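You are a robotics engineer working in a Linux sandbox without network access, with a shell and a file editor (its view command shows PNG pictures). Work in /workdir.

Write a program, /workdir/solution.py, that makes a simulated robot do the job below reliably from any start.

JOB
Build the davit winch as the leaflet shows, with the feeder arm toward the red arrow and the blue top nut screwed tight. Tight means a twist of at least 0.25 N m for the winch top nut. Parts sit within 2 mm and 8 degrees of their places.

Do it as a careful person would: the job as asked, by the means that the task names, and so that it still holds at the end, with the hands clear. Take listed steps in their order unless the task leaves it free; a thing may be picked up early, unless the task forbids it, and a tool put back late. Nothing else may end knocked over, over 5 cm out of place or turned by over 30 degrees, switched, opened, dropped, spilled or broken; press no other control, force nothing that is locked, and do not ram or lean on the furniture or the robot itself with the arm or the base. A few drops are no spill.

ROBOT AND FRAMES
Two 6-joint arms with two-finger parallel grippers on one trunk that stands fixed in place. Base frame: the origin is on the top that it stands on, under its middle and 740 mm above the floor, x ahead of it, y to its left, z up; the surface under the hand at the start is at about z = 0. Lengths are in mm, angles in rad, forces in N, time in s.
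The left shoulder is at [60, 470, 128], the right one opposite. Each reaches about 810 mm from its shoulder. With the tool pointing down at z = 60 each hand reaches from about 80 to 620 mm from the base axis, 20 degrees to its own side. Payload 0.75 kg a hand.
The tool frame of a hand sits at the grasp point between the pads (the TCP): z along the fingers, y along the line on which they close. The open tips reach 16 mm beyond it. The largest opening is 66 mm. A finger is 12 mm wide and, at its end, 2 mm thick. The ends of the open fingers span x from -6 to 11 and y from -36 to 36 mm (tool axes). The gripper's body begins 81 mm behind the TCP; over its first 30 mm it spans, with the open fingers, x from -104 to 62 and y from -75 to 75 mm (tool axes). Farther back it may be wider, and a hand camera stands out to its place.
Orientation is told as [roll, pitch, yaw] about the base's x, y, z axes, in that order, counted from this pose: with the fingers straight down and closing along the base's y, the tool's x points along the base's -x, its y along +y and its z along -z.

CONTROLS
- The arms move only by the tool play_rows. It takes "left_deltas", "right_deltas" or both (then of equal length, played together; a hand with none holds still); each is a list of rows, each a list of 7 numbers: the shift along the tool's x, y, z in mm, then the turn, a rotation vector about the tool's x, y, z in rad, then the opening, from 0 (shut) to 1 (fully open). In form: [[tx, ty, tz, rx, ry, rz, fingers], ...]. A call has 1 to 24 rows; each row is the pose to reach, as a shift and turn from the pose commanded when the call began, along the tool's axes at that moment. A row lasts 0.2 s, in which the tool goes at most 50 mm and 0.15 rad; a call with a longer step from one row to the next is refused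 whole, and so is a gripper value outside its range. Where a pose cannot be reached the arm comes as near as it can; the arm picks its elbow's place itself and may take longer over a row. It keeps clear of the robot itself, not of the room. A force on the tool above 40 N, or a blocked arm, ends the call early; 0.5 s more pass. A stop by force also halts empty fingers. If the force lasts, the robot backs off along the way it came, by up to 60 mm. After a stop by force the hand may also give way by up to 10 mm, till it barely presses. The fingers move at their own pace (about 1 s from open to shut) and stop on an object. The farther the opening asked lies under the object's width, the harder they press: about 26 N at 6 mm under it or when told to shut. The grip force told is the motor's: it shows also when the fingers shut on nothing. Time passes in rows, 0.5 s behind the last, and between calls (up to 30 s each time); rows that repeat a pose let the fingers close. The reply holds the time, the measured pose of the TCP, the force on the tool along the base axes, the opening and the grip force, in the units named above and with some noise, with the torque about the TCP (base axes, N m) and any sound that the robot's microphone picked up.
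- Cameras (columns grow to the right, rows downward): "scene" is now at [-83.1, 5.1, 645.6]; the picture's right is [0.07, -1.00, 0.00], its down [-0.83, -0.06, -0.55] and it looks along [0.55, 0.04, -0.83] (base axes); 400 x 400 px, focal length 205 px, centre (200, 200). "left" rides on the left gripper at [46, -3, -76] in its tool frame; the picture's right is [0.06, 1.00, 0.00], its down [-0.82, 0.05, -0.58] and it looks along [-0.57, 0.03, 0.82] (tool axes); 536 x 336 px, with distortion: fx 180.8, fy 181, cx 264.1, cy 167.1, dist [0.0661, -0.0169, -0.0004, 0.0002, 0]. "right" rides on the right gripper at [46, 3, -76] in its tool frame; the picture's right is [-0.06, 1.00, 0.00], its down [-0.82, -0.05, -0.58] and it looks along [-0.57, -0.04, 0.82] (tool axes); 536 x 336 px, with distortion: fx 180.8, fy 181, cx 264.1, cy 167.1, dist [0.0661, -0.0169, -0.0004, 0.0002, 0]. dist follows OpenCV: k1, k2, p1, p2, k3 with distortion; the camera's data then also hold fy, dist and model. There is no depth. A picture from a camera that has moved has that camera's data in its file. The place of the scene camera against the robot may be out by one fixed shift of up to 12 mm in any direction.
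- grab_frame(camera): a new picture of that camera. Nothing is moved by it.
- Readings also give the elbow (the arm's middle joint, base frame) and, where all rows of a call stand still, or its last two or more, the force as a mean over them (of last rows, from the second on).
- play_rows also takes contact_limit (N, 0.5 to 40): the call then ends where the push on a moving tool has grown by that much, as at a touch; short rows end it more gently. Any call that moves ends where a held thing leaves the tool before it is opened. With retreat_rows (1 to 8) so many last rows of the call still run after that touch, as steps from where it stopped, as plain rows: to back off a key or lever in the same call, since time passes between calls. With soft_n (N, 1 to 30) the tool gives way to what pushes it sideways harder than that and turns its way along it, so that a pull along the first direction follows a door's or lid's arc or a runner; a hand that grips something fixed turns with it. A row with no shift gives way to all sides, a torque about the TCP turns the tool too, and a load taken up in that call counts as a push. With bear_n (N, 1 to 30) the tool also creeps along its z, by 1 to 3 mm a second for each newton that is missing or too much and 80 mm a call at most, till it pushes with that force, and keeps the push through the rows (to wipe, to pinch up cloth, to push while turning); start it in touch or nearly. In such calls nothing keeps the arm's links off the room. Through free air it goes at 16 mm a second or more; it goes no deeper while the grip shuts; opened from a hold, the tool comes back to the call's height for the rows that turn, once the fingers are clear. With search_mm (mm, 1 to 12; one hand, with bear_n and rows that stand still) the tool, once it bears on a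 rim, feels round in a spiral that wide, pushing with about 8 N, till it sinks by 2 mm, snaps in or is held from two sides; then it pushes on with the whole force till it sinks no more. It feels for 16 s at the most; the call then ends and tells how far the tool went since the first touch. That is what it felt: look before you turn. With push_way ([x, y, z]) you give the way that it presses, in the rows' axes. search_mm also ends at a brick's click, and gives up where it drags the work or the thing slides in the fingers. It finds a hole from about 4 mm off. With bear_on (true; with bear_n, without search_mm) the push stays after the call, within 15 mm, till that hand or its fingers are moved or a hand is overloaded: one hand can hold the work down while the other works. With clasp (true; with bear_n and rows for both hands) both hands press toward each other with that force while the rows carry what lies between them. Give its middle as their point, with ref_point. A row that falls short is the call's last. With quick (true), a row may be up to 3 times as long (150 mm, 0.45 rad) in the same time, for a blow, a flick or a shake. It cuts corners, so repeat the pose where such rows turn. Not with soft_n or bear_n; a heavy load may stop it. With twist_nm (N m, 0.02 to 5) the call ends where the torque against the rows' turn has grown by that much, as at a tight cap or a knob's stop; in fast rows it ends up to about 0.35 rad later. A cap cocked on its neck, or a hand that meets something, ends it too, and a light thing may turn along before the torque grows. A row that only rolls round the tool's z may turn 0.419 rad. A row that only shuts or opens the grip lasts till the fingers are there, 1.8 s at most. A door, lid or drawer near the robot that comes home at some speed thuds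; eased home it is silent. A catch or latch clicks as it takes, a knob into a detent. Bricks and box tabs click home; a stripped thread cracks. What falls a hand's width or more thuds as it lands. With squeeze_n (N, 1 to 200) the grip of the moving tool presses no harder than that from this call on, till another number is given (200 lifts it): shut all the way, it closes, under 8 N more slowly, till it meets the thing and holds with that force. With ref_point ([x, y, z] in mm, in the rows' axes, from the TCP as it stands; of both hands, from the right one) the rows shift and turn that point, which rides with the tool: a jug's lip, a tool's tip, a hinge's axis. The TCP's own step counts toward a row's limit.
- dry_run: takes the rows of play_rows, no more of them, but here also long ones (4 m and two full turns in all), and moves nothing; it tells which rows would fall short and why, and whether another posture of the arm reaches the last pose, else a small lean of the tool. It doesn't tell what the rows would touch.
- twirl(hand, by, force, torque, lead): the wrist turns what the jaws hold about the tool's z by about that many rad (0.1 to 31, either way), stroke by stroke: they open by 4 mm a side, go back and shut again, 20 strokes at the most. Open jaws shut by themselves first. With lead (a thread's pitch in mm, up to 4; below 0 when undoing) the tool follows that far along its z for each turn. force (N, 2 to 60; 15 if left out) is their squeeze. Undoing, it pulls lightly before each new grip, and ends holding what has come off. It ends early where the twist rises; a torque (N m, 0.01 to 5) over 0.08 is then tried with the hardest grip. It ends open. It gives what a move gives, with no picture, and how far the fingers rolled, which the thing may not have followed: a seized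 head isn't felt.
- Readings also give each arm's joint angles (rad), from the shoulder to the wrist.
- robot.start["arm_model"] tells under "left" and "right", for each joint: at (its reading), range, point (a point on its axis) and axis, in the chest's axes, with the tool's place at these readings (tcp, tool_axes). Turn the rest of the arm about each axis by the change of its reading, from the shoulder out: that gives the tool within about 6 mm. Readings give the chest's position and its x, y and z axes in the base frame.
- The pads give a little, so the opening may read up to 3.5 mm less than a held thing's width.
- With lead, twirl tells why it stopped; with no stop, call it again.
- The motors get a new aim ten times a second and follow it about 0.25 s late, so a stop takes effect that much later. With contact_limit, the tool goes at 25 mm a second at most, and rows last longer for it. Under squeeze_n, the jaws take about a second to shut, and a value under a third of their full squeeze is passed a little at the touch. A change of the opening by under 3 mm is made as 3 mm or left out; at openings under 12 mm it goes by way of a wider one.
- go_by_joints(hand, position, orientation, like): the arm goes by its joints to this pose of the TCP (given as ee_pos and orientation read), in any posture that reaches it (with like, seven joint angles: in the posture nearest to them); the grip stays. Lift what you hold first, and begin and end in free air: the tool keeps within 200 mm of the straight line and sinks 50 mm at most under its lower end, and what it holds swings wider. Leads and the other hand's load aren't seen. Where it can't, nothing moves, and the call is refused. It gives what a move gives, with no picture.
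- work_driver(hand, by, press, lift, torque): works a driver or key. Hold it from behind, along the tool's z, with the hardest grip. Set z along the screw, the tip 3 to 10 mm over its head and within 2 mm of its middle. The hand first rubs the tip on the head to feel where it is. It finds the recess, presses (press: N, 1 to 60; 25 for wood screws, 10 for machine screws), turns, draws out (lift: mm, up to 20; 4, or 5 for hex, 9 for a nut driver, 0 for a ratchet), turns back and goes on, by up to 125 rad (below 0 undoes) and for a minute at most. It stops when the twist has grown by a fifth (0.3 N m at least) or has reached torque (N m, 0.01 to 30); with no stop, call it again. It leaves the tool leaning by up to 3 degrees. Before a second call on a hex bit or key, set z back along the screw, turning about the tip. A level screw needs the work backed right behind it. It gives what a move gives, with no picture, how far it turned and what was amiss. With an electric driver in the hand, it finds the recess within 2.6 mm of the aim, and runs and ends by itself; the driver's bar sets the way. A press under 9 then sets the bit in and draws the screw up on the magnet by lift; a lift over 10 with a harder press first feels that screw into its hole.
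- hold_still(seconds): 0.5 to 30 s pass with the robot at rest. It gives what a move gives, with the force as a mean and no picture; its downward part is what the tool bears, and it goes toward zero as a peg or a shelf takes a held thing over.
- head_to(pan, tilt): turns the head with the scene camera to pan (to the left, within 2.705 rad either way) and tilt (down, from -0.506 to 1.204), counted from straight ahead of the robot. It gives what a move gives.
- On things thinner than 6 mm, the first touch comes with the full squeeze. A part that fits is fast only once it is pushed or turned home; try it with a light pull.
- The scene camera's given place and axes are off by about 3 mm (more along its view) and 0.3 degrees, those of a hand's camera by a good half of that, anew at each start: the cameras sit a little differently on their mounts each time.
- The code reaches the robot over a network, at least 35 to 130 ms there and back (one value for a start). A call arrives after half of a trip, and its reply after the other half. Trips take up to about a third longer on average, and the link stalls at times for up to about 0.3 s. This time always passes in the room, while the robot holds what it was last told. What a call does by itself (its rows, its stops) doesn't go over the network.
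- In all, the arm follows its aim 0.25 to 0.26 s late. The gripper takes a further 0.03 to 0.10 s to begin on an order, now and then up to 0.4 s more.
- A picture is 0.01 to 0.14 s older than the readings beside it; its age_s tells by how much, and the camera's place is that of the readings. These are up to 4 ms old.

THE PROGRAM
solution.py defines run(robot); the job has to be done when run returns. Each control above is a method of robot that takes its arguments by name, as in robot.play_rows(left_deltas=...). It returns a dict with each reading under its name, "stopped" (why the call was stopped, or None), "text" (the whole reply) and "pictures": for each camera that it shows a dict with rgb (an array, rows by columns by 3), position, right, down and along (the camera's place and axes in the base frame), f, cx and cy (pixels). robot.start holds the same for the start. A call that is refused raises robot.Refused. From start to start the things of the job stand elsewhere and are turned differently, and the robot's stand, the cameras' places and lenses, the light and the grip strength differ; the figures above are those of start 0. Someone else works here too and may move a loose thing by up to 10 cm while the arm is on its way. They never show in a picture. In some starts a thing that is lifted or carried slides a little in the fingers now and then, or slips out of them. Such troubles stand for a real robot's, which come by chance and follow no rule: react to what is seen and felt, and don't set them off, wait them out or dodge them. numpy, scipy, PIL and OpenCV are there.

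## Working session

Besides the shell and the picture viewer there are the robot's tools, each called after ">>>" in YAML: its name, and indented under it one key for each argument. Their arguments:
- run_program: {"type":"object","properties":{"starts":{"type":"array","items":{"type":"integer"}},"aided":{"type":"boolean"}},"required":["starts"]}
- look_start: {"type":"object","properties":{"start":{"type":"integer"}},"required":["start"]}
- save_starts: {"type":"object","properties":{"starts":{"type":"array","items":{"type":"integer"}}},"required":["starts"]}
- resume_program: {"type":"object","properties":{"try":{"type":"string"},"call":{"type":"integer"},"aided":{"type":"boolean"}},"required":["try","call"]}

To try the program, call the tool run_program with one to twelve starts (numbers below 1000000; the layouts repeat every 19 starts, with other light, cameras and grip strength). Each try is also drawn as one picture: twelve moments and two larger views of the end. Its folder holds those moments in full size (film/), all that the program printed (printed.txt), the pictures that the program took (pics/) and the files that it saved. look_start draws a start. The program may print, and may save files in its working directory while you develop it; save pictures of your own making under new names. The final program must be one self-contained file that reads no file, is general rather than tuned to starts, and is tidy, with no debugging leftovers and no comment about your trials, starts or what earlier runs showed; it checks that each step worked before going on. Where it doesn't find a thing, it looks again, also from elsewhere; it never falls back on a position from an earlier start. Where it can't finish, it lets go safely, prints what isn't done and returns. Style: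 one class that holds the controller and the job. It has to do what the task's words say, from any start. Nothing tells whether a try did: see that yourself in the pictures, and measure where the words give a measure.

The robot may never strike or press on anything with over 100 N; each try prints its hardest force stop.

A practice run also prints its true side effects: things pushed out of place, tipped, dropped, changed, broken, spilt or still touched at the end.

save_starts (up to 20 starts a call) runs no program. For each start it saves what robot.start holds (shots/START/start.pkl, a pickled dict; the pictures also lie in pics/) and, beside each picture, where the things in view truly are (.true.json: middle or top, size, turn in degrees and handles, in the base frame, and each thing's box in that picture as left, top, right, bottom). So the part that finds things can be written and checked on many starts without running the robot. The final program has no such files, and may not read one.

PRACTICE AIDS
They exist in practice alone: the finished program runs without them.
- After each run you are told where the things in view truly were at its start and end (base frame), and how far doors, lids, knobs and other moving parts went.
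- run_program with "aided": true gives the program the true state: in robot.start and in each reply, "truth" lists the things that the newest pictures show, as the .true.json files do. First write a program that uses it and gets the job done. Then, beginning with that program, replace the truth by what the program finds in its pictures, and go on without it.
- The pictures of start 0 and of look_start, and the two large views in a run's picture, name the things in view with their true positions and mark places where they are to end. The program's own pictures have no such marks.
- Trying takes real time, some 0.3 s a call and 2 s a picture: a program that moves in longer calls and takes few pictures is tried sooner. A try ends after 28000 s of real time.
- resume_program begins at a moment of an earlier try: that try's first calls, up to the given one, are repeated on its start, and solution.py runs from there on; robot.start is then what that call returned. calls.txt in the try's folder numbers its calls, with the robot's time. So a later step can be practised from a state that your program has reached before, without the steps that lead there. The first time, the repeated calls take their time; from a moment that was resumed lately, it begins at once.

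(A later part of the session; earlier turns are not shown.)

```bash
cd /workdir; cat src/e_plan.py src/f_motion.py
```

```text
from d_find import *  #DEV


# ---------------------------------------------------------------- room for the arms

MAST = (0, 10, 50, 0, 700)
TILTS = np.radians([0, 10, 20, 28, 36, 44])
HAND_BODY = np.vstack([block((-27, 0, 27), np.linspace(-75, 75, 11), (-77,)),
                       block((-27, 27), np.linspace(-75, 75, 11), (-100,)),
                       block((-104, -88, -72, -57), (-22, 0, 22), (-85, -130)),
                       block((-42, 45, 62), (-20, 0, 20), (-81, -110)), block((-35, 35), (-40, 0, 40), (-135, -170))])


def hand_points(gap):
    """Points on the surface of the gripper, in the tool's frame."""
    z = np.array([15.5, 8, 0, -10, -20, -30, -42, -55, -66])
    far, near = np.interp(-z, (-15.5, 55), (-3, -27)), np.interp(-z, (-15.5, 55), (8.5, 30))
    thick = np.interp(-z, (-15.5, 10, 40, 55), (2.5, 8.5, 23, 32))
    finger = np.vstack([np.c_[x, gap / 2 + y, z] for x in (far, (far + near) / 2, near) for y in (0 * z, thick)])
    return np.vstack([finger, finger * (1, -1, 1), HAND_BODY])


def part_points(form):
    return np.vstack([rim(radius, z, (x, 0), 12)[:, :3] for x, radius, low, high in form.bulk for z in (low, high)])


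def cylinders_of(bulk, place):
    """Rows of (x, y, radius, bottom, top) for a thing at this place."""
    return [(*apply(place, (x, 0, 0))[:2], radius, place[2, 3] + low, place[2, 3] + high) for x, radius, low, high in bulk]


def holder_of(part):
    return cylinders_of([(0, *tier) for tier in part.holder], part.place)


def bulk_of(part):
    return cylinders_of(part.form.bulk, part.place) + holder_of(part)


def beyond(*gaps):
    gaps = np.stack(np.broadcast_arrays(*gaps), -1)
    return norm(np.maximum(gaps, 0)) + np.minimum(gaps.max(-1), 0)


def from_leaflet(leaflet, points):
    along, across, z = apply(inverse(leaflet), points).T
    off = np.c_[across - LEAFLET.ridge, z - LEAFLET.height]
    slopes = np.where(off[:, :1] < 0, LEAFLET.foot, -LEAFLET.foot) - LEAFLET.ridge
    slopes = np.c_[slopes, np.full(len(z), -LEAFLET.height)]
    off -= np.clip((off * slopes).sum(1) / (slopes ** 2).sum(1), 0, 1)[:, None] * slopes
    return beyond(abs(along) - LEAFLET.length / 2, norm(off) * np.where(off[:, 1] > 0, 1, -1))


def clearance(room, points, floor=True):
    """How near these points come to anything in the room."""
    low, high = points.min(0), points.max(0)
    things = room.cylinders
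    reach = things[:, 2:3] + 40
    things = things[((things[:, :2] > low[:2] - reach) & (things[:, :2] < high[:2] + reach)).all(1)
                    & (things[:, 4] > low[2] - 40)]
    x, y, z = apply(inverse(room.pedestal), points).T
    least = min(40.0, beyond(abs(x) - 90, abs(y) - 85, z - PLATE_TOP).min(), low[2] - room.floor if floor else 40.0,
                from_leaflet(room.leaflet, points).min() - 8)
    if len(things):
        radial = np.hypot(points[:, :1] - things[:, 0], points[:, 1:2] - things[:, 1]) - things[:, 2]
        least = min(least, beyond(radial, points[:, 2:] - things[:, 4]).min())
    return least


def link_clearance(room, arm, q):
    """How far the surfaces of upper arm and forearm stay from the leaflet and the mast."""
    shoulder, elbow, wrist = forward(arm, q)[1][1:4] + arm.errors[FOOT]
    corner = shoulder + arm.upper * math.cos(arm.bend) * (math.sin(q[1]) * heading(q[0]) + math.cos(q[1]) * UP)
    share = np.linspace(0.05, 1, 24)[:, None]
    points = np.vstack([a + share * (b - a) for a, b in ((shoulder, corner), (elbow, wrist))])
    return min(from_leaflet(room.leaflet, points).min(), (norm(points[:, :2] - MAST[:2]) - MAST[2]).min()) - 38


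def strain(room, arm, tool):
    """How awkward this pose is for the arm; infinite if it is out of range or the links have no room."""
    q = joints_for(arm, shifted(tool, -arm.errors[FOOT]))
    if q is None or not 0.3 < q[4] < 2.1 or abs(q[3]) > 1.9 or q[2] < 0.25:
        return math.inf
    if (q < arm.limits[:, 0] + 0.12).any() or (q > arm.limits[:, 1] - 0.12).any():
        return math.inf
    spare = link_clearance(room, arm, q)
    if spare < 0:
        return math.inf
    return (3 * max(0.0, 1 - spare / 25) ** 2 + 8 * max(0.0, 0.8 - q[2]) ** 2 + 0.5 * q[3] ** 2 + 0.05 * q[5] ** 2
            + 8 * max(0.0, q[4] - 1.8) ** 2 + 8 * max(0.0, 0.7 - q[4]) ** 2)


def grasp_pose(form, place, hold, tilt):
    """The tool's pose with the pads across the part's axis and the lowest point of the fingers at their level."""
    R = tool_axes(yaw_of(place) + hold.yaw, tilt)
    tcp = apply(place, (hold.x, 0, 0)) - R @ form.pinch
    tcp[2] = place[2, 3] + form.level - min((R @ (x, 0, 15.5))[2] for x in (-2, 8.3))
    return pose(R, tcp)


def hold_costs(room, arms, form, place, rise, slack):
    """The cost of each way to hold a part at this place and to move it up by rise: by arm, tilt and hold."""
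    costs = np.full((len(arms), len(TILTS), len(form.holds)), math.inf)
    for k, hold in enumerate(form.holds):
        points = np.vstack([hand_points(hold.width), hand_points(min(66, hold.width + slack))[:-len(HAND_BODY)]])
        for a, t in np.ndindex(costs.shape[:2]):
            tool = grasp_pose(form, place, hold, TILTS[t])
            cost = strain(room, arms[a], tool)
            if cost < math.inf:
                cost = max(cost, strain(room, arms[a], shifted(tool, (rise + 25) * UP)))
            if cost < math.inf:
                free = clearance(room, np.vstack([apply(tool, points) + up * UP for up in (0, 12, 30)]), floor=False)
                if free > 1:
                    costs[a, t, k] = cost + 6 * max(0.0, 1 - free / 8) ** 2 + 2 * (TILTS[t] - 0.2) ** 2
    return costs


def best_leg(form, arms, from_costs, to_costs):
    """The cheapest way to take a part at one place and set it down at another; turn is what it may differ by."""
    yaws = np.array([hold.yaw for hold in form.holds])
    turns = yaws - yaws[:, None]
    alike = abs(wrap(turns, form.period)) < 1e-6 if form.period else True
    costs = np.where(alike, from_costs[..., :, None] + to_costs[..., None, :], math.inf)
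    a, t, i, j = np.unravel_index(costs.argmin(), costs.shape)
    return Record(cost=costs[a, t, i, j], arm=arms[a], tilt=TILTS[t], hold=form.holds[i], turn=turns[i, j])


def vantages(room, arm, target, distance):
    """Poses of the tool from which its camera has the target well in view, the best first."""
    found, points = [], hand_points(66)
    natural = math.atan2(*(target - arm.shoulder)[1::-1])
    for swing, slope, _ in np.radians(block((-60, -40, -20, 0, 20, 40, 60), (40, 50, 60, 70, 80), (0,))):
        R = tool_axes(natural + swing, math.radians(82) - slope)
        eye = target + distance * (math.sin(slope) * UP - math.cos(slope) * heading(natural + swing))
        tool = pose(R, eye - R @ arm.mount[:3, 3])
        cost = strain(room, arm, tool) + 6 * (slope - 1.2) ** 2
        if cost < 6 and clearance(room, apply(tool, points)) > 19:
            found.append(Record(cost=cost, tool=tool))
    return sorted(found, key=lambda vantage: vantage.cost)


def route(room, arm, start, goal, points):
    """Joint angles along a free way between two poses of the tool, rising at either end if need be; or None."""
    def sweep(a, b):
        count = int(abs(b - a) @ (600, 600, 450, 150, 200, 80) / 25) + 1
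        return a + np.arange(1, count + 1)[:, None] / count * (b - a)

    def free(qs, margin):
        return all(clearance(room, apply(shifted(forward(arm, q)[0], arm.errors[FOOT]), points)) > margin
                   and link_clearance(room, arm, q) > spare for q in qs)

    def column(end):
        steps = [joints_for(arm, shifted(end, -arm.errors[FOOT]))]
        margin = min(6.0, clearance(room, apply(end, points)) - 1.5)
        for rise in range(30, 301, 30):
            higher = joints_for(arm, shifted(end, rise * UP - arm.errors[FOOT]))
            if higher is None or not 0.2 < higher[4] < 2.15 or not free([higher], margin):
                break
            steps.append(higher)
        return steps

    ends = [joints_for(arm, shifted(end, -arm.errors[FOOT])) for end in (start, goal)]
    if ends[0] is None or ends[1] is None:
        return None
    spare = min(0.0, *[link_clearance(room, arm, q) - 2 for q in ends])
    ups, downs = column(start), column(goal)
    pairs = sorted(np.ndindex(len(ups), len(downs)), key=lambda p: (sum(p), abs(p[0] - p[1])))
    for margin in (18, 9):
        roomy = [[free([q], margin) for q in steps] for steps in (ups, downs)]
        for i, j in pairs:
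            across = sweep(ups[i], downs[j])
            if roomy[0][i] and roomy[1][j] and free(across[::3], margin) and free(across, margin):
                return np.array(ups[:i + 1] + list(across) + downs[:j][::-1])
    return None
from e_plan import *  #DEV


class Setback(Exception):
    """A step didn't go as it should."""


class Winch:
    """The controller of both arms, and the job."""

    def __init__(self, robot):
        self.robot = robot
        self.reply = robot.start
        self.arms = [self.make_arm(name) for name in ('left', 'right')]
        self.pedestal = self.leaflet = self.mat = None
        self.loose, self.fitted, self.holders = [], [], []
        self.floor = TALLEST

    # ------------------------------------------------------------ moving

    def make_arm(self, name):
        arm = arm_dimensions(self.reply['arm_model'][name], np.array(self.reply['chest position'], float))
        arm.name, arm.held, arm.opening, arm.parked = name, None, 66.0, False
        arm.errors, arm.doubt = np.zeros(len(ERROR_SPREAD)), np.diag(ERROR_SPREAD ** 2)
        # How far each joint ends beyond its command after a move down (first row) or up (second row).
        arm.lags = np.array([[2.5, 19, 11, 2, 5, 3], [-2.5, -8, -9, -6, -4, -2]]) / 1000
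        arm.q = np.array(self.reply[name + '_joint angles'])[[0, 1, 3, 4, 5, 6]]
        self.read(arm)
        arm.command = arm.read
        arm.given = arm.mount = inverse(arm.read) @ camera_pose(self.reply['pictures'][name])
        return arm

    def read(self, arm):
        turn = Rotation.from_euler('xyz', self.reply[arm.name + '_orientation']).as_matrix()
        arm.read = pose(turn @ POINTING_DOWN, self.reply[arm.name + '_ee_pos'])
        arm.gap = self.reply[arm.name + '_finger_gap']
        q = joints_for(arm, arm.read)
        if q is not None:
            forget(arm, q - arm.q)
            arm.q = q

    def tool(self, arm):
        """Where the tool truly is."""
        return true_pose(arm, arm.q, arm.read)[0]

    def play(self, arm, poses, **options):
        """Commands these poses, one a row. False if the robot stopped on the way."""
        for first in range(0, len(poses), 24):
            back = inverse(arm.command)
            rows = [[*map(float, to_vector(back @ M)), arm.opening / 66] for M in poses[first:first + 24]]
            self.reply = self.robot.play_rows(**{arm.name + '_deltas': rows}, **options)
            self.read(arm)
            reset = self.reply['stopped'] or 'is now the measured' in self.reply['text']
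            arm.command = arm.read if reset else poses[first + len(rows) - 1]
            if reset:
                return False
        return True

    def follow(self, arm, path, pace=1.0, learn=True, **options):
        """Leads the joints' readings along this path, commanding ahead by what each joint trails."""
        start, lag = arm.q, arm.q - joints_for(arm, arm.command)
        commands, last, moved = [start - lag], start, np.zeros(6)
        for q in path:
            going = abs(q - last) > (0.0015 if len(path) > 1 else 1e-5)
            step = np.where(going, q - last, 0)
            moved = np.where(step * moved < 0, step, moved + step)
            lag = np.where(going, np.where(step > 0, arm.lags[1], arm.lags[0]), lag)
            if len(commands) == 1:
                commands.append(start - lag)
            last = np.where(going, q, last)
            commands.append(last - lag)
        commands = np.array(commands)
        poses = [forward(arm, q)[0] for q in commands]
        steps = np.array([to_vector(inverse(a) @ b) for a, b in zip(poses, poses[1:])])
        length = np.r_[0, np.cumsum(np.maximum(norm(steps[:, :3]) / 40, norm(steps[:, 3:]) / 0.12) / pace + 1e-6)]
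        count = math.ceil(length[-1] + min(1.5, 3 * length[-1]))
        speeds = np.minimum(1, (np.minimum(np.arange(count) + 0.3, np.arange(count)[::-1]) + 0.6) / 1.9)
        marks = np.cumsum(speeds) / speeds.sum() * length[-1]
        rows = [forward(arm, [np.interp(mark, length, joint) for joint in commands.T])[0] for mark in marks]
        done = self.play(arm, rows + rows[-1:], **options)
        if done and learn:
            joints = np.flatnonzero(abs(moved) > 0.008)
            ways = (moved[joints] > 0).astype(int)
            surprise = (arm.q - commands[-1])[joints] - arm.lags[ways, joints]
            arm.lags[ways, joints] += np.array([0.2, 0.5, 0.5, 0.2, 0.2, 0.2])[joints] * np.clip(surprise, -0.012, 0.012)
        return done

    def straight(self, arm, goal, pace=0.5, learn=True, **options):
        """Moves the tool along a line to this true pose."""
        start = self.tool(arm)
        way = to_vector(inverse(start) @ goal)
        count = int(max(norm(way[:3]) / 12, norm(way[3:]) / 0.1)) + 1
        path = [readings_for(arm, start @ from_vector(way * (k + 1) / count)) for k in range(count)]
        if any(q is None for q in path):
            raise Setback('out of reach')
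        return self.follow(arm, path, pace, learn, **options)

    def nudge(self, arm, goal, point, learn=True):
        """A short, exact move of a point on the tool. A joint that would have to turn back is spared where it can be."""
        tool = self.tool(arm)
        weights = 1 / np.array([0.4, 0.4, 0.8, 0.012, 0.012, 0.015])
        wanted = weights * np.r_[apply(goal, point) - apply(tool, point), to_vector(goal @ inverse(tool))[3:]]
        if norm(wanted / weights) > 30:
            return self.straight(arm, goal, learn=learn)
        read, points, axes = forward(arm, arm.q)
        J = weights[:, None] * jacobian(pose(p=apply(read, point)), points, axes)
        lag, options = arm.q - joints_for(arm, arm.command), []
        for used in np.ndindex((2,) * 6):
            step = np.linalg.lstsq(J * used, wanted, rcond=1e-9)[0]
            play = abs(np.where(step > 0, arm.lags[1], arm.lags[0]) - lag)
            options.append((norm(J @ step - wanted) ** 2 + norm(used * norm(J.T) * (0.12 * play + 0.0005)) ** 2, step))
        return self.follow(arm, [arm.q + min(options, key=lambda option: option[0])[1]], 0.3, learn)

    def regain(self, arm):
        """Where the robot has led the tool by itself, a stop at the slightest drag makes its command known again."""
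        for way in (UP, -UP, UP):
            if not self.play(arm, [shifted(arm.command, 3 * k * way) for k in range(1, 9)], contact_limit=0.5):
                return

    def relax(self, arm):
        """Stops pressing on anything, without moving."""
        self.play(arm, [forward(arm, arm.q - arm.lags.mean(0))[0]])

    def travel(self, arm, goal):
        """Moves the tool to this true pose by a way that is clear of everything."""
        points = hand_points(arm.gap)
        if arm.held:
            points = np.vstack([points, apply(arm.grip, part_points(arm.held.form))])
        path = route(self.room(arm.held), arm, self.tool(arm), goal, points)
        if path is None:
            raise Setback('no free way')
        if not self.follow(arm, [q - joint_errors(arm, q - arm.errors[:6]) @ arm.errors for q in path[1:]]):
            raise Setback('the arm was stopped on its way')

    def set_gap(self, arm, gap, **options):
        rows = math.ceil(abs(gap - arm.gap) / 14) + 1
        arm.opening = min(66.0, gap)
        self.play(arm, [arm.command] * rows, **options)

    def parts_bulk(self, without=None):
        return self.holders + [row for part in self.loose + self.fitted if part is not without for row in bulk_of(part)]

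    def room(self, without=None):
        """What stands in the way of the arms."""
        rows = [MAST] + cylinders_of([tier[1:] for tier in PEDESTAL], self.pedestal) + self.parts_bulk(without)
        for side in (1, -1):
            rows += [(*apply(self.pedestal, (side * SOCKET, 0, 0))[:2], 8.5, DISC_TOP, SOCKET_TOP),
                     (*apply(self.pedestal, (0, side * POCKET, 0))[:2], 10, DISC_TOP, POCKET_TOP)]
        return Record(cylinders=np.array(rows), pedestal=self.pedestal, leaflet=self.leaflet, floor=self.floor)

    def park(self, arm):
        """Takes the hand out of the other's way, to its own side."""
        side = np.sign(arm.shoulder[1])
        if not arm.parked:
            self.travel(arm, pose(tool_axes(0, 0.2), arm.shoulder * (1, 1, 0) + (330, side * 10, 300)))
            arm.parked = True

    def use(self, arm):
        for other in self.arms:
            if other is not arm:
                self.park(other)
        arm.parked = False
```

```bash
cd /workdir; cat src/g_look.py
```

```text
    # ------------------------------------------------------------ looking

    def look(self, arm):
        """A picture from this hand, with the fingers blotted out."""
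        view = make_view(self.robot.grab_frame(camera=arm.name)['pictures'][arm.name])
        arm.read = view.read = view.camera @ inverse(arm.given)
        view.joints = arm.q
        view.camera = self.tool(arm) @ arm.mount
        mask_fingers(view, arm.mount, arm.gap)
        return view

    def adopt(self, arm, view, fit):
        arm.errors, arm.doubt = fit.errors, fit.doubt
        view.camera = self.tool(arm) @ arm.mount

    def sight_pedestal(self, arm, view, first=None):
        """Refines the arm's errors from the pedestal. False if it doesn't show well enough."""
        back = inverse(self.pedestal)
        covers = [(*apply(back, (x, y, 0))[:2], *rest) for x, y, *rest in self.parts_bulk(arm.held)]
        reaches = (6, 4, 3, 2, 2) if first is None else (12, 9, 6, 4, 3, 2, 2)
        fit = observe(arm, view, lambda eye: pedestal_outline(eye, covers), self.pedestal, reaches, (0.55, 30), first)
        if fit is None or fit.oddness > 8:
            return False
        self.adopt(arm, view, fit)
        return True

    def outline_of(self, part, place, holder=()):
        """The part's outline, less what other things hide of it at this place."""
        others = [row for row in self.room(part).cylinders[1:]
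                  if not (holder and norm(row[:2] - place[:2, 3]) < 5)]

        def outline(eye):
            edges = part_outline(part.form, eye, holder)
            return edges[~behind(apply(place, edges[:, :3]), apply(place, eye), others, 0.8)]
        return outline

    def fit_part(self, arm, view, part, place, doubt=None):
        """Fits a part that stands upright about here; with doubt, whatever was seen of it before is set aside."""
        if doubt:
            watch_anew(arm, part.form, doubt)
        return observe(arm, view, self.outline_of(part, place, part.holder), place, (4, 3, 2, 1.5), (0.45, 10),
                       form=part.form)

    def settle(self, arm, view, part, fit):
        self.adopt(arm, view, fit)
        yaw, period = yaw_of(part.place), part.form.period
        part.place = upright(fit.place[:3, 3], yaw + (period and wrap(yaw_of(fit.place) - yaw, period)))

    def spot_again(self, arm, view, part, half):
        """Finds the part within half of where it was last seen. False if it isn't there."""
        fits = []
        for hit in spot_part(view, part.form, part.place[:2, 3], half, part.place[2, 3], 2):
            fit = self.fit_part(arm, view, part, hit.place, 2.5)
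            if fit and hit.match + fit.support > 0.95:
                fits.append(fit)
        if fits:
            self.settle(arm, view, part, max(fits, key=lambda fit: fit.support))
        return bool(fits)

    def follow_part(self, arm, part):
        """Looks at the part that the hand is nearing."""
        view = self.look(arm)
        self.sight_pedestal(arm, view)
        fit = self.fit_part(arm, view, part, part.place)
        if fit and fit.oddness < 5 and fit.support > 0.6:
            self.settle(arm, view, part, fit)
        elif not self.spot_again(arm, view, part, 8):
            raise Setback('the part is not where it was')

    def fit_grip(self, arm, view, shift, turn, reaches):
        """Fits the held part between the fingers, where it can slide and tip but not move sideways."""
        form = arm.held.form
        carry = adjoint(inverse(arm.grip) @ pose(p=PADS))
        spread = carry @ spread_of((shift, 0.05 + shift / 6, shift), (turn / 6, turn, turn / 6)) @ carry.T
        spread += spread_of(0.01, (1e-4, 1e-4, 3 * turn if 0 < form.period < TURN else turn / 2))
        expected = inverse(arm.mount) @ arm.grip @ arm.illusion
        total = spread + depth_doubt(form, expected)
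        fit = fit_outline(view, self.outline_of(arm.held, self.tool(arm) @ arm.grip), expected, total, reaches)
        fit.grip = arm.grip @ from_vector(spread @ np.linalg.solve(total, to_vector(inverse(expected) @ fit.pose)))
        return fit

    def watch(self, arm, fresh=False):
        """Looks how the held part sits in the fingers, and where the hand is against the pedestal."""
        view = self.look(arm)
        fit = self.fit_grip(arm, view, *((0.5, 0.01, (4, 3, 2, 1.5)) if fresh else (0.05, 0.001, (2, 1.5))))
        slid = self.fit_grip(arm, view, 3.0, 0.12, (8, 6, 4, 3, 2, 1.5))
        if slid.support > fit.support + 0.2 and slid.count > fit.count + 5:
            fit, fresh = slid, True
        if arm.gap < 2:
            raise Setback('the part is not in the hand')
        if fresh and fit.support > 0.5:
            arm.grip, arm.illusion = fit.grip, inverse(fit.grip) @ arm.mount @ fit.pose
        blot(view, apply(fit.pose, part_points(arm.held.form)), 5)
        return self.sight_pedestal(arm, view)

    # ------------------------------------------------------------ finding the things

    def view_scene(self, picture):
        """Finds pedestal, mat and leaflet, to about a centimetre; the pedestal's yaw up to quarter turns."""
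        view = make_view(picture)
        place, match = spot_pedestal(view, (350, 0), 300, np.radians(np.arange(0, 90, 10)))
        if match < 0.5:
            return False
        edges = np.vstack([loop(PLATE, PLATE_TOP, 9, 0.06), rim(60, 34.7)])
        place = view.camera @ fit_outline(view, lambda eye: edges, inverse(view.camera) @ place,
                                          spread_of((8, 8, 3), (0.005, 0.005, 0.1)), (3, 2, 1.5)).pose
        self.pedestal = upright([*place[:2, 3], 0], yaw_of(place))
        self.mat = spot_mat(view, self.pedestal)
        self.leaflet, match = spot_leaflet(view, self.mat)
        return match > 0.4

    def find_bench(self):
        pan, tilt = self.reply['head pan, tilt']
        seen = self.view_scene(self.reply['pictures']['scene'])
        for by in (0.0, 0.3, -0.3):
            if not seen:
                self.reply = self.robot.head_to(pan=pan + by, tilt=min(1.2, tilt + 0.1))
                seen = self.view_scene(self.robot.grab_frame(camera='scene')['pictures']['scene'])
        if not seen:
            raise Setback('the pedestal and the leaflet were not found')
        for arm in self.arms:
            self.park(arm)
        self.view_scene(self.robot.grab_frame(camera='scene')['pictures']['scene'])

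    def calibrate(self, arm, quarters):
        """Learns the camera's place from the fingers, and the arm's errors from several views of the pedestal."""
        view = make_view(self.robot.start['pictures'][arm.name])
        fit = fit_outline(view, lambda eye: finger_outline(66), inverse(arm.given), spread_of((1.3, 1.3, 2), 0.002),
                          (12, 7, 4, 2, 2), frame=np.eye(4))
        if fit.support > 0.6:
            arm.mount = inverse(fit.pose)
        self.use(arm)
        options = vantages(self.room(), arm, self.pedestal[:3, 3] + 60 * UP, 250)
        visited, good = [], 0
        while options and good < 3 and len(visited) < 7:
            option = min(options, key=lambda option: option.cost - 5 * min(
                [norm(to_vector(inverse(option.tool) @ tool)[3:]) for tool in visited] + [0.8]))
            options = [other for other in options if other is not option]
            visited.append(option.tool)
            self.travel(arm, option.tool)
            view = self.look(arm)
            if good:
                good += self.sight_pedestal(arm, view)
                continue
            yaws = yaw_of(self.pedestal) + np.radians([90 * k + off for k in range(quarters) for off in (-5, 0, 5)])
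            place, match = spot_pedestal(view, self.pedestal[:2, 3], 45, yaws)
            if match > 0.6:
                turn = round(wrap(yaw_of(place) - yaw_of(self.pedestal)) / (TURN / 4)) * TURN / 4
                self.pedestal = self.pedestal @ pose(rot(2, turn))
                good += self.sight_pedestal(arm, view, place)
        if not good:
            raise Setback(f'the {arm.name} hand does not see the pedestal')

    def mat_cells(self, step, margin):
        xs, ys = [np.linspace(margin - half, half - margin, round(2 * (half - margin) / step) + 1) for half in self.mat.half]
        cells = apply(self.mat.place, block(xs, ys, (0,)))
        x, y, _ = apply(inverse(self.pedestal), cells).T
        return cells[(abs(x) > 90) | (abs(y) > 85)]

    def covered(self, view, cells):
        """Which of these points show well in the view."""
        eye = view.camera[:3, 3]
        local = apply(inverse(view.camera), cells)
        near = (norm(local) < 320) & (eye[2] - cells[:, 2] > 0.6 * norm(local)) & (local[:, 2] > 0)
        for offset in block((-15, 15), (-15, 15), (0,)):
            near &= in_sight(view, pixels_of(view, cells + offset))
        return near & ~behind(cells, eye, self.room().cylinders[1:], 5)

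    def spot_kinds(self, arm, view, kinds, cells):
        """What looks like parts of these kinds among the cells."""
        centre = (cells.min(0) + cells.max(0))[:2] / 2
        half, found = norm(cells[:, :2] - centre).max() + 25, []
        for kind in kinds:
            form = SHAPES[kind]
            for hit in spot_part(view, form, centre, half, form.rests, 4):
                part = Record(kind=kind, form=form, place=hit.place, holder=form.holder, shade=hit.colour[0])
                near = norm(cells[:, :2] - hit.place[:2, 3]).min() < 35
                fit = self.fit_part(arm, view, part, hit.place, 2.5) if near else None
                if fit and hit.match + fit.support > 1.0:
                    part.place = upright([*fit.place[:2, 3], form.rests], yaw_of(fit.place))
                    part.score = hit.match + fit.support
                    found.append(part)
        return found

    def sift(self, candidates, wanted):
        """The best candidates that don't overlap; a small part is easily mistaken in a large one."""
        chosen = []
        for part in sorted(candidates, key=lambda part: -part.score - 0.012 * min(part.form.radius, 25)):
            room_for = sum(other.kind == part.kind for other in chosen) < wanted.count(part.kind)
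            taken = np.array(self.parts_bulk() + [MAST] + [row for other in chosen for row in bulk_of(other)])
            if room_for and (norm(taken[:, :2] - part.place[:2, 3]) > taken[:, 2] + 0.7 * part.form.radius).all():
                chosen.append(part)
        return chosen

    def survey(self, wanted, around=None):
        """Looks over the mat, or first around a point, till parts of all these kinds are found."""
        cells = self.mat_cells(25, 20)
        worth = np.ones(len(cells)) if around is None else np.exp(-norm(cells - around) / 70)
        room, options, candidates, chosen = self.room(), [], [], []
        for arm in self.arms:
            lens = self.look(arm)
            for target in self.mat_cells(110, 55):
                for option in vantages(room, arm, target, 235)[:6:5]:
                    lens.camera = option.tool @ arm.mount
                    options.append(Record(arm=arm, tool=option.tool, cost=option.cost, shows=self.covered(lens, cells)))
        while options and worth.any() and (len(chosen) < len(wanted) or min(part.score for part in chosen) < 1.15):
            best = max(options, key=lambda option: worth @ option.shows / (4 + option.cost + 4 * option.arm.parked))
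            options = [option for option in options if option is not best]
            if not worth @ best.shows:
                break
            self.use(best.arm)
            self.travel(best.arm, best.tool)
            view = self.look(best.arm)
            self.sight_pedestal(best.arm, view)
            shows = self.covered(view, cells)
            worth[shows] = 0
            sure = [part.kind for part in chosen if part.score > 1.4]
            if shows.any():
                kinds = {kind for kind in wanted if sure.count(kind) < wanted.count(kind)}
                candidates += self.spot_kinds(best.arm, view, sorted(kinds), cells[shows])
                chosen = self.sift(candidates, wanted)
        self.loose += chosen
```

```bash
cd /workdir; cat src/h_job.py; cat dev/harness.py dev/build.py
```

```text
    # ------------------------------------------------------------ handling parts

    def plan(self, part, step):
        """The next leg of the part's way, and where it ends: at its seat, or on the mat for another hold."""
        form, room, seat = part.form, self.room(part), self.pedestal @ step.seat
        here = hold_costs(room, self.arms, form, part.place, 20, 12)
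        there = hold_costs(room, self.arms, form, seat, step.gates[0] - seat[2, 3], 5)
        if part.kind == 'top nut':
            there[:, 1:] = math.inf
        leg = best_leg(form, self.arms, here, there)
        best = (leg.cost, leg, seat, step.gates)
        if leg.cost > here.min() + there.min() + 5:
            spots = [cell for cell in self.mat_cells(25, 40)
                     if clearance(room, cell[None] + 3 * UP, floor=False) > min(39, form.radius + 20)]
            spots.sort(key=lambda cell: max(norm(cell - arm.shoulder) for arm in self.arms))
            for spot in spots[:16:2]:
                for turn in np.arange(0, TURN, TURN / 4) if form.period == TURN else [0]:
                    place = upright(spot, yaw_of(part.place) + turn)
                    between = hold_costs(room, self.arms, form, place, 20, 12)
                    leg = best_leg(form, self.arms, here, between)
                    cost = leg.cost + best_leg(form, self.arms, between, there).cost + 4
                    best = min(best, (cost, leg, place, ()), key=lambda option: option[0])
        if best[0] == math.inf:
            raise Setback(f'no hold is found for the {part.kind}')
        return best[1:]

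    def pick(self, leg, part):
        arm, form = leg.arm, part.form

        def grasp(rise):
            return shifted(grasp_pose(form, part.place, leg.hold, leg.tilt), rise * UP)

        self.use(arm)
        arm.opening = min(66.0, leg.hold.width + 14)
        self.travel(arm, grasp(form.height - form.level + 40))
        view = self.look(arm)
        self.sight_pedestal(arm, view)
        if not self.spot_again(arm, view, part, 20):
            raise Setback('the part is not where it was')
        rises = [form.height - form.level + 8, 4, 0]
        for _ in range(9):
            self.nudge(arm, grasp(rises.pop(0)), PADS)
            self.follow_part(arm, part)
            if not rises:
                x, y, z = (apply(self.tool(arm), PADS) - apply(grasp(0), PADS)) @ rot(2, yaw_of(part.place) + leg.hold.yaw)
                rises = [5, 0] if abs(x) > 1.8 or abs(y) > 3 or z < -2.2 else [-0.3] if z > 1.3 else []
                if not rises:
                    break
        arm.illusion = np.eye(4)
        arm.grip = inverse(self.tool(arm)) @ part.place
        arm.grip[1, 3] = (inverse(grasp(0)) @ part.place)[1, 3]
        self.set_gap(arm, 0)
        if abs(arm.gap - leg.hold.width + 1.5) > 3.5:
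            raise Setback('the fingers missed the part')
        arm.held = part
        if part.holder:
            self.holders += holder_of(part)
        rise = max([high for _, _, high in part.holder] + [0]) + 15
        part.holder = []
        self.straight(arm, shifted(self.tool(arm), rise * UP))
        self.watch(arm, fresh=True)

    def carrying(self, arm, goal, level):
        """The tool's pose at which the held part is upright over its goal, with its bottom at this level."""
        return shifted(goal, (level - goal[2, 3]) * UP) @ inverse(arm.grip)

    def level(self, arm):
        return (self.tool(arm) @ arm.grip)[2, 3]

    def lower(self, arm, goal, level, free=True):
        """Brings the held part to this level over its goal; free says that it touches nothing on the way."""
        self.nudge(arm, self.carrying(arm, goal, level), arm.grip[:3, 3], free)

    def feel(self, arm):
        """Lets the robot feel round for the way down."""
        down = -arm.command[2, :3]
        if self.play(arm, [arm.command] * 3, bear_n=5, push_way=list(map(float, down)), search_mm=3):
            self.regain(arm)

    def pass_gate(self, arm, goal, gate, free):
        """Brings the held part past the level from which it is guided."""
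        for attempt in range(4):
            for above in (10, 5.5, 2):
                if self.level(arm) > gate + above + 1.5:
                    self.lower(arm, goal, gate + above, free)
                    self.watch(arm)
            self.lower(arm, goal, gate - 5, False)
            if self.level(arm) > gate - 2:
                self.watch(arm)
                self.feel(arm)
            self.watch(arm)
            if self.level(arm) < gate - 2:
                return
            self.straight(arm, self.carrying(arm, goal, gate + 10), learn=False)
            self.watch(arm)
        raise Setback('the part does not go in')

    def put(self, leg, part, goal, gates):
        arm, seat = leg.arm, goal[2, 3]
        goal = goal @ pose(rot(2, leg.turn))
        self.travel(arm, self.carrying(arm, goal, max([seat, *gates]) + 25))
        self.watch(arm)
        for gate in gates:
            if self.level(arm) > gate - 2:
                self.pass_gate(arm, goal, gate, gate == gates[0])
        if self.level(arm) > seat + 12:
            self.lower(arm, goal, seat + 6, not gates)
            self.watch(arm)
        for beyond_seat in (2.5, 6, 10):
            self.lower(arm, goal, seat - beyond_seat, False)
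            if self.level(arm) < seat + 0.8:
                break
        self.relax(arm)
        self.watch(arm)
        part.place = goal
        if part.kind == 'top nut' and gates:
            self.tighten(arm)
        self.set_gap(arm, leg.hold.width + (6 if gates else 14))
        arm.held = None
        self.straight(arm, shifted(self.tool(arm), 25 * UP))
        view = self.look(arm)
        self.sight_pedestal(arm, view)
        self.fit_part(arm, view, part, goal, 1.0)

    def tighten(self, arm):
        for _ in range(3):
            self.reply = self.robot.twirl(hand=arm.name, by=25, force=15, torque=0.4, lead=2)
            self.read(arm)
            arm.command = arm.read
            self.look(arm)
            if self.reply['stopped']:
                break

    # ------------------------------------------------------------ the job

    def prepare(self):
        self.find_bench()
        self.calibrate(self.arms[0], 4)
        self.calibrate(self.arms[1], 1)
        self.survey([step.kind for step in STEPS])
        self.floor = MAT

    def fit(self, step):
        part = min((part for part in self.loose if part.kind == step.kind), key=lambda part: part.shade)
        gates = ()
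        while not gates:
            leg, goal, gates = self.plan(part, step)
            self.pick(leg, part)
            self.put(leg, part, goal, gates)
        self.loose = [other for other in self.loose if other is not part]
        self.fitted.append(part)

    def build(self):
        self.prepare()
        for step in STEPS:
            self.fit(step)


def run(robot):
    Winch(robot).build()
import pickle,time,os,traceback,copy
np.set_printoptions(precision=2,suppress=True,linewidth=200)
OPT=eval('dict(%s)'%CFG)
class Proxy:
    def __init__(s,r,n=0): s.r=r; s.start=r.start; s.Refused=r.Refused; s.n=n; s.t=0; s.view=None
    def __getattr__(s,k):
        def f(**kw):
            rep=getattr(s.r,k)(**kw); s.n+=1; s.t=rep.get('t',s.t)
            o={a:b for a,b in kw.items() if 'deltas' not in a and a!='camera'}
            if k!='grab_frame' and (o or rep.get('stopped') or 'short' in rep['text'] or 'note' in rep['text'].lower()):
                keys=[a for a in rep if a not in('stopped','text','pictures')]
                log('   CALL',k,{a:(np.round(b,2).tolist() if isinstance(b,list) else b) for a,b in o.items()},'| stopped:',rep.get('stopped'),'|',' '.join(l for l in rep['text'].split('\n') if not any(l.startswith(a+':') for a in keys)))
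            return rep
        return f
P=None
def log(*a):
    with open('log.txt','a') as f: print('%4d %4.0f'%(P.n,P.t),*a,file=f)
    if a[0].startswith(('END','FAIL')): print(P.n,P.t,*a)
_fit=fit_outline
def fit_outline(view,outline,*a,**k):
    r=_fit(view,outline,*a,**k)
    if hasattr(view,'marks'): view.marks.append((r.pose,outline(inverse(r.pose)[:3,3]),r.support,view.blind.copy(),r.count))
    return r
_observe=observe
def observe(arm,view,outline,place,spread,*a,**k):
    r=_observe(arm,view,outline,place,spread,*a,**k); observe.last=r; observe.support=view.marks[-1][2] if getattr(view,'marks',None) else 0
    return r
def flush():
    v=P.view; P.view=None
    if v is None or not OPT.get('draw',1): return
    sc=3; im=cv2.resize(v.rgb,None,fx=sc,fy=sc,interpolation=cv2.INTER_CUBIC); im=(255*(im/255.)**.7).astype(np.uint8)
    for i,(M,e,sup,v.blind,_) in enumerate(v.marks):
        if len(v.marks)>8 and sup<.5: continue
        Q=apply(M,e[:,:3]); uv=project(v,Q); ok=(Q[:,2]>15)&in_sight(v,uv)
        for u in uv[ok]: cv2.circle(im,tuple(np.round(((u+.5)*sc-.5)*4).astype(int).tolist()),3,[(0,255,255),(255,0,255),(255,255,0),(0,255,0)][i%4],-1,cv2.LINE_AA,2)
    os.makedirs('ov',exist_ok=True); cv2.imwrite('ov/%04d.jpg'%v.n,im[::-1,::-1,::-1],[1,88])
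def deg(a): return np.round(np.degrees(a),1)
class Dev(Winch):
    def snap(s,name):
        d={k:v for k,v in s.__dict__.items() if k not in('robot',)}; d['reply']={k:v for k,v in s.reply.items() if k!='pictures'}
        os.makedirs('st',exist_ok=True); pickle.dump((P.n,d),open('st/%s.pkl'%name,'wb')); log('SNAP',name)
    def look(s,arm):
        flush(); v=super().look(arm); v.marks=[]; v.n=P.n; P.view=v
        if OPT.get('keep',1):
            os.makedirs('vw',exist_ok=True); d={k:x for k,x in s.__dict__.items() if k not in('robot','reply')}
            pickle.dump((d,arm.name,{k:x for k,x in v.__dict__.items() if k not in('soft','blind')}),open('vw/%04d.pkl'%P.n,'wb'))
        return v
    ped=''
    def sight_pedestal(s,arm,view,first=None):
        a=s.tool(arm); ok=super().sight_pedestal(arm,view,first); r=observe.last
        s.ped='ped %s'%('%.2f/%d odd %.1f d %s'%(r.support,r.count,r.oddness,(s.tool(arm)-a)[:3,3].round(1)) if r else 'none %.2f'%observe.support)
        if not arm.held and s.floor!=MAT: log('  ',arm.name,s.ped)
        return ok
    def settle(s,arm,view,part,fit):
        a=part.place; t=s.tool(arm); super().settle(arm,view,part,fit)
        log('   part %.2f/%d odd %.1f'%(fit.support,fit.count,fit.oddness),'at',part.place[:2,3].round(1),deg(yaw_of(part.place)),'moved',(part.place-a)[:2,3].round(1),'arm',(s.tool(arm)-t)[:3,3].round(1),'|',s.ped)
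    def nudge(s,arm,goal,point,*a,**k):
        r=super().nudge(arm,goal,point,*a,**k); t=s.tool(arm)
        if not s.quiet: log('   nudge z %.1f miss'%apply(goal,point)[2],(apply(t,point)-apply(goal,point)).round(1),deg(to_vector(t@inverse(goal))[3:]))
        return r
    def straight(s,arm,goal,*a,**k):
        r=super().straight(arm,goal,*a,**k); t=s.tool(arm)
        log('   straight z %.1f miss'%goal[2,3],(t-goal)[:3,3].round(1),deg(to_vector(t@inverse(goal))[3:]),'F',s.reply[arm.name+'_force']); return r
    def travel(s,arm,goal,*a,**k):
        r=super().travel(arm,goal,*a,**k); log('   travel',arm.name,goal[:3,3].round(),'miss',(s.tool(arm)-goal)[:3,3].round(1)); return r
    def set_gap(s,arm,gap,**k):
        super().set_gap(arm,gap,**k); log('   gap',round(gap,1),'->',arm.gap,s.reply[arm.name+'_grasp_force'])
    def watch(s,arm,*a,**k):
        g=arm.grip; s.ped=''
        try: return super().watch(arm,*a,**k)
        finally:
            M=inverse(getattr(s,'goal',s.pedestal))@s.tool(arm)@arm.grip
            log('   watch',['%.2f/%d'%(m[2],m[4]) for m in P.view.marks[:2]],'dgrip',(arm.grip-g)[:3,3].round(1),deg(to_vector(arm.grip@inverse(g))[3:]),'off',M[:3,3].round(1),deg(to_vector(M)[3:]),'|',s.ped)
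    def feel(s,arm,*a,**k):
        t=s.tool(arm); r=super().feel(arm,*a,**k); log('   FELT',(s.tool(arm)-t)[:3,3].round(1),'level %.1f'%s.level(arm),'F',s.reply[arm.name+'_force']); return r
    def follow(s,arm,path,pace=1.0,learn=True,**k):
        q0,c0,l0=arm.q,joints_for(arm,arm.command),arm.lags.copy(); r=super().follow(arm,path,pace,learn,**k)
        with open('lags.pkl','ab') as f: pickle.dump(dict(n=P.n,arm=arm.name,q0=q0,c0=c0,q=arm.q,c=joints_for(arm,arm.command),path=np.array(path),lags=l0,ok=r,learn=learn,held=arm.held and arm.held.kind,F=s.reply[arm.name+'_force']),f)
        return r
    def lower(s,arm,goal,level,*a,**k):
        s.quiet=1; super().lower(arm,goal,level,*a,**k); s.quiet=0; M=inverse(goal)@s.tool(arm)@arm.grip
        log('   lower %.1f -> %.1f'%(level,s.level(arm)),M[:2,3].round(1),deg(to_vector(M)[3:]),'F',np.round(s.reply[arm.name+'_force']))
    quiet=0
    def plan(s,part,step):
        t=time.time(); r=super().plan(part,step); l=r[0]
        log('PLAN',part.kind,l.arm.name,'cost %.1f tilt'%l.cost,deg(l.tilt),'yaw',deg(wrap(yaw_of(part.place)+l.hold.yaw)),deg(wrap(yaw_of(r[1])+l.hold.yaw+l.turn)),'to',r[1][:3,3].round(),'%.1fs'%(time.time()-t)); return r
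    def put(s,leg,part,goal,*a,**k):
        s.goal=goal@pose(rot(2,leg.turn)); r=super().put(leg,part,goal,*a,**k); o=observe.last
        log('PUT',part.kind,o and ('%.2f'%o.support,(inverse(s.goal)@o.place)[:3,3].round(1)),s.ped); return r
    def survey(s,*a,**k):
        n=len(s.loose); r=super().survey(*a,**k)
        for p in s.loose[n:]: log('   found',p.kind,p.place[:2,3].round(1),deg(yaw_of(p.place)),'%.2f %.2f'%(p.score,p.shade))
        return r
    def calibrate(s,arm,*a):
        super().calibrate(arm,*a); log('CAL',arm.name,(arm.errors[:11]*1000).round(),arm.errors[11:14].round(1),'ped',s.pedestal[:2,3].round(1),deg(yaw_of(s.pedestal)),'leaflet',s.leaflet[:2,3].round())
def run(robot):
    global P
    P=Proxy(robot); t0=time.time()
    try:
        if 'resume' in OPT:
            x=pickle.load(open('/workdir/runs/'+OPT['resume'],'rb'))
            P.n,d=x if len(x)==2 else (int(OPT['resume'][-8:-4]),dict(x[0],reply={}))
            w=Dev.__new__(Dev); w.__dict__.update(d); w.robot=P
            for p in w.loose+w.fitted: p.form=SHAPES[p.kind]
        else:
            w=Dev(P); w.prepare()
        if 'code' in OPT: globals()['w']=w; exec(open('/workdir/dev/'+OPT['code']).read(),globals()); return
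        ks=range(OPT.get('first',getattr(w,'k',0)),OPT.get('upto',18))
        if 'parts' in OPT: ks=OPT['parts'][int(abs(robot.start['left_ee_pos'][0])*10)%len(OPT['parts'])]
        for k in ks:
            w.k=k; w.snap('%02d'%k)
            try: w.fit(STEPS[k])
            except Setback as e:
                log('FAIL',k,repr(e))
                if not OPT.get('goon'): raise
                for arm in w.arms:
                    if not arm.parked:
                        w.set_gap(arm,min(66,arm.gap+8)); arm.held=None; w.straight(arm,shifted(w.tool(arm),30*UP))
                part=min((p for p in w.loose if p.kind==STEPS[k].kind),key=lambda p:p.shade); w.loose=[p for p in w.loose if p is not part]; part.place=w.pedestal@STEPS[k].seat; w.fitted.append(part)
        w.k=k+1; w.snap('%02d'%w.k)
    except Exception as e: log('TRACE',traceback.format_exc()[-1500:]); log('FAIL',repr(e))
    finally: flush(); log('END wall %.0f'%(time.time()-t0))
import sys,glob,re
src=''.join(''.join(l for l in open(f) if '#DEV' not in l) for f in sorted(glob.glob('/workdir/src/[a-z]_*.py')))
open('/workdir/dev/built.py','w').write(src)
if 'final' in sys.argv: open('/workdir/solution.py','w').write(src)
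else: open('/workdir/solution.py','w').write(src+'\n\nCFG=%r\n'%(sys.argv[1] if len(sys.argv)>1 else '')+open('/workdir/dev/harness.py').read())
```

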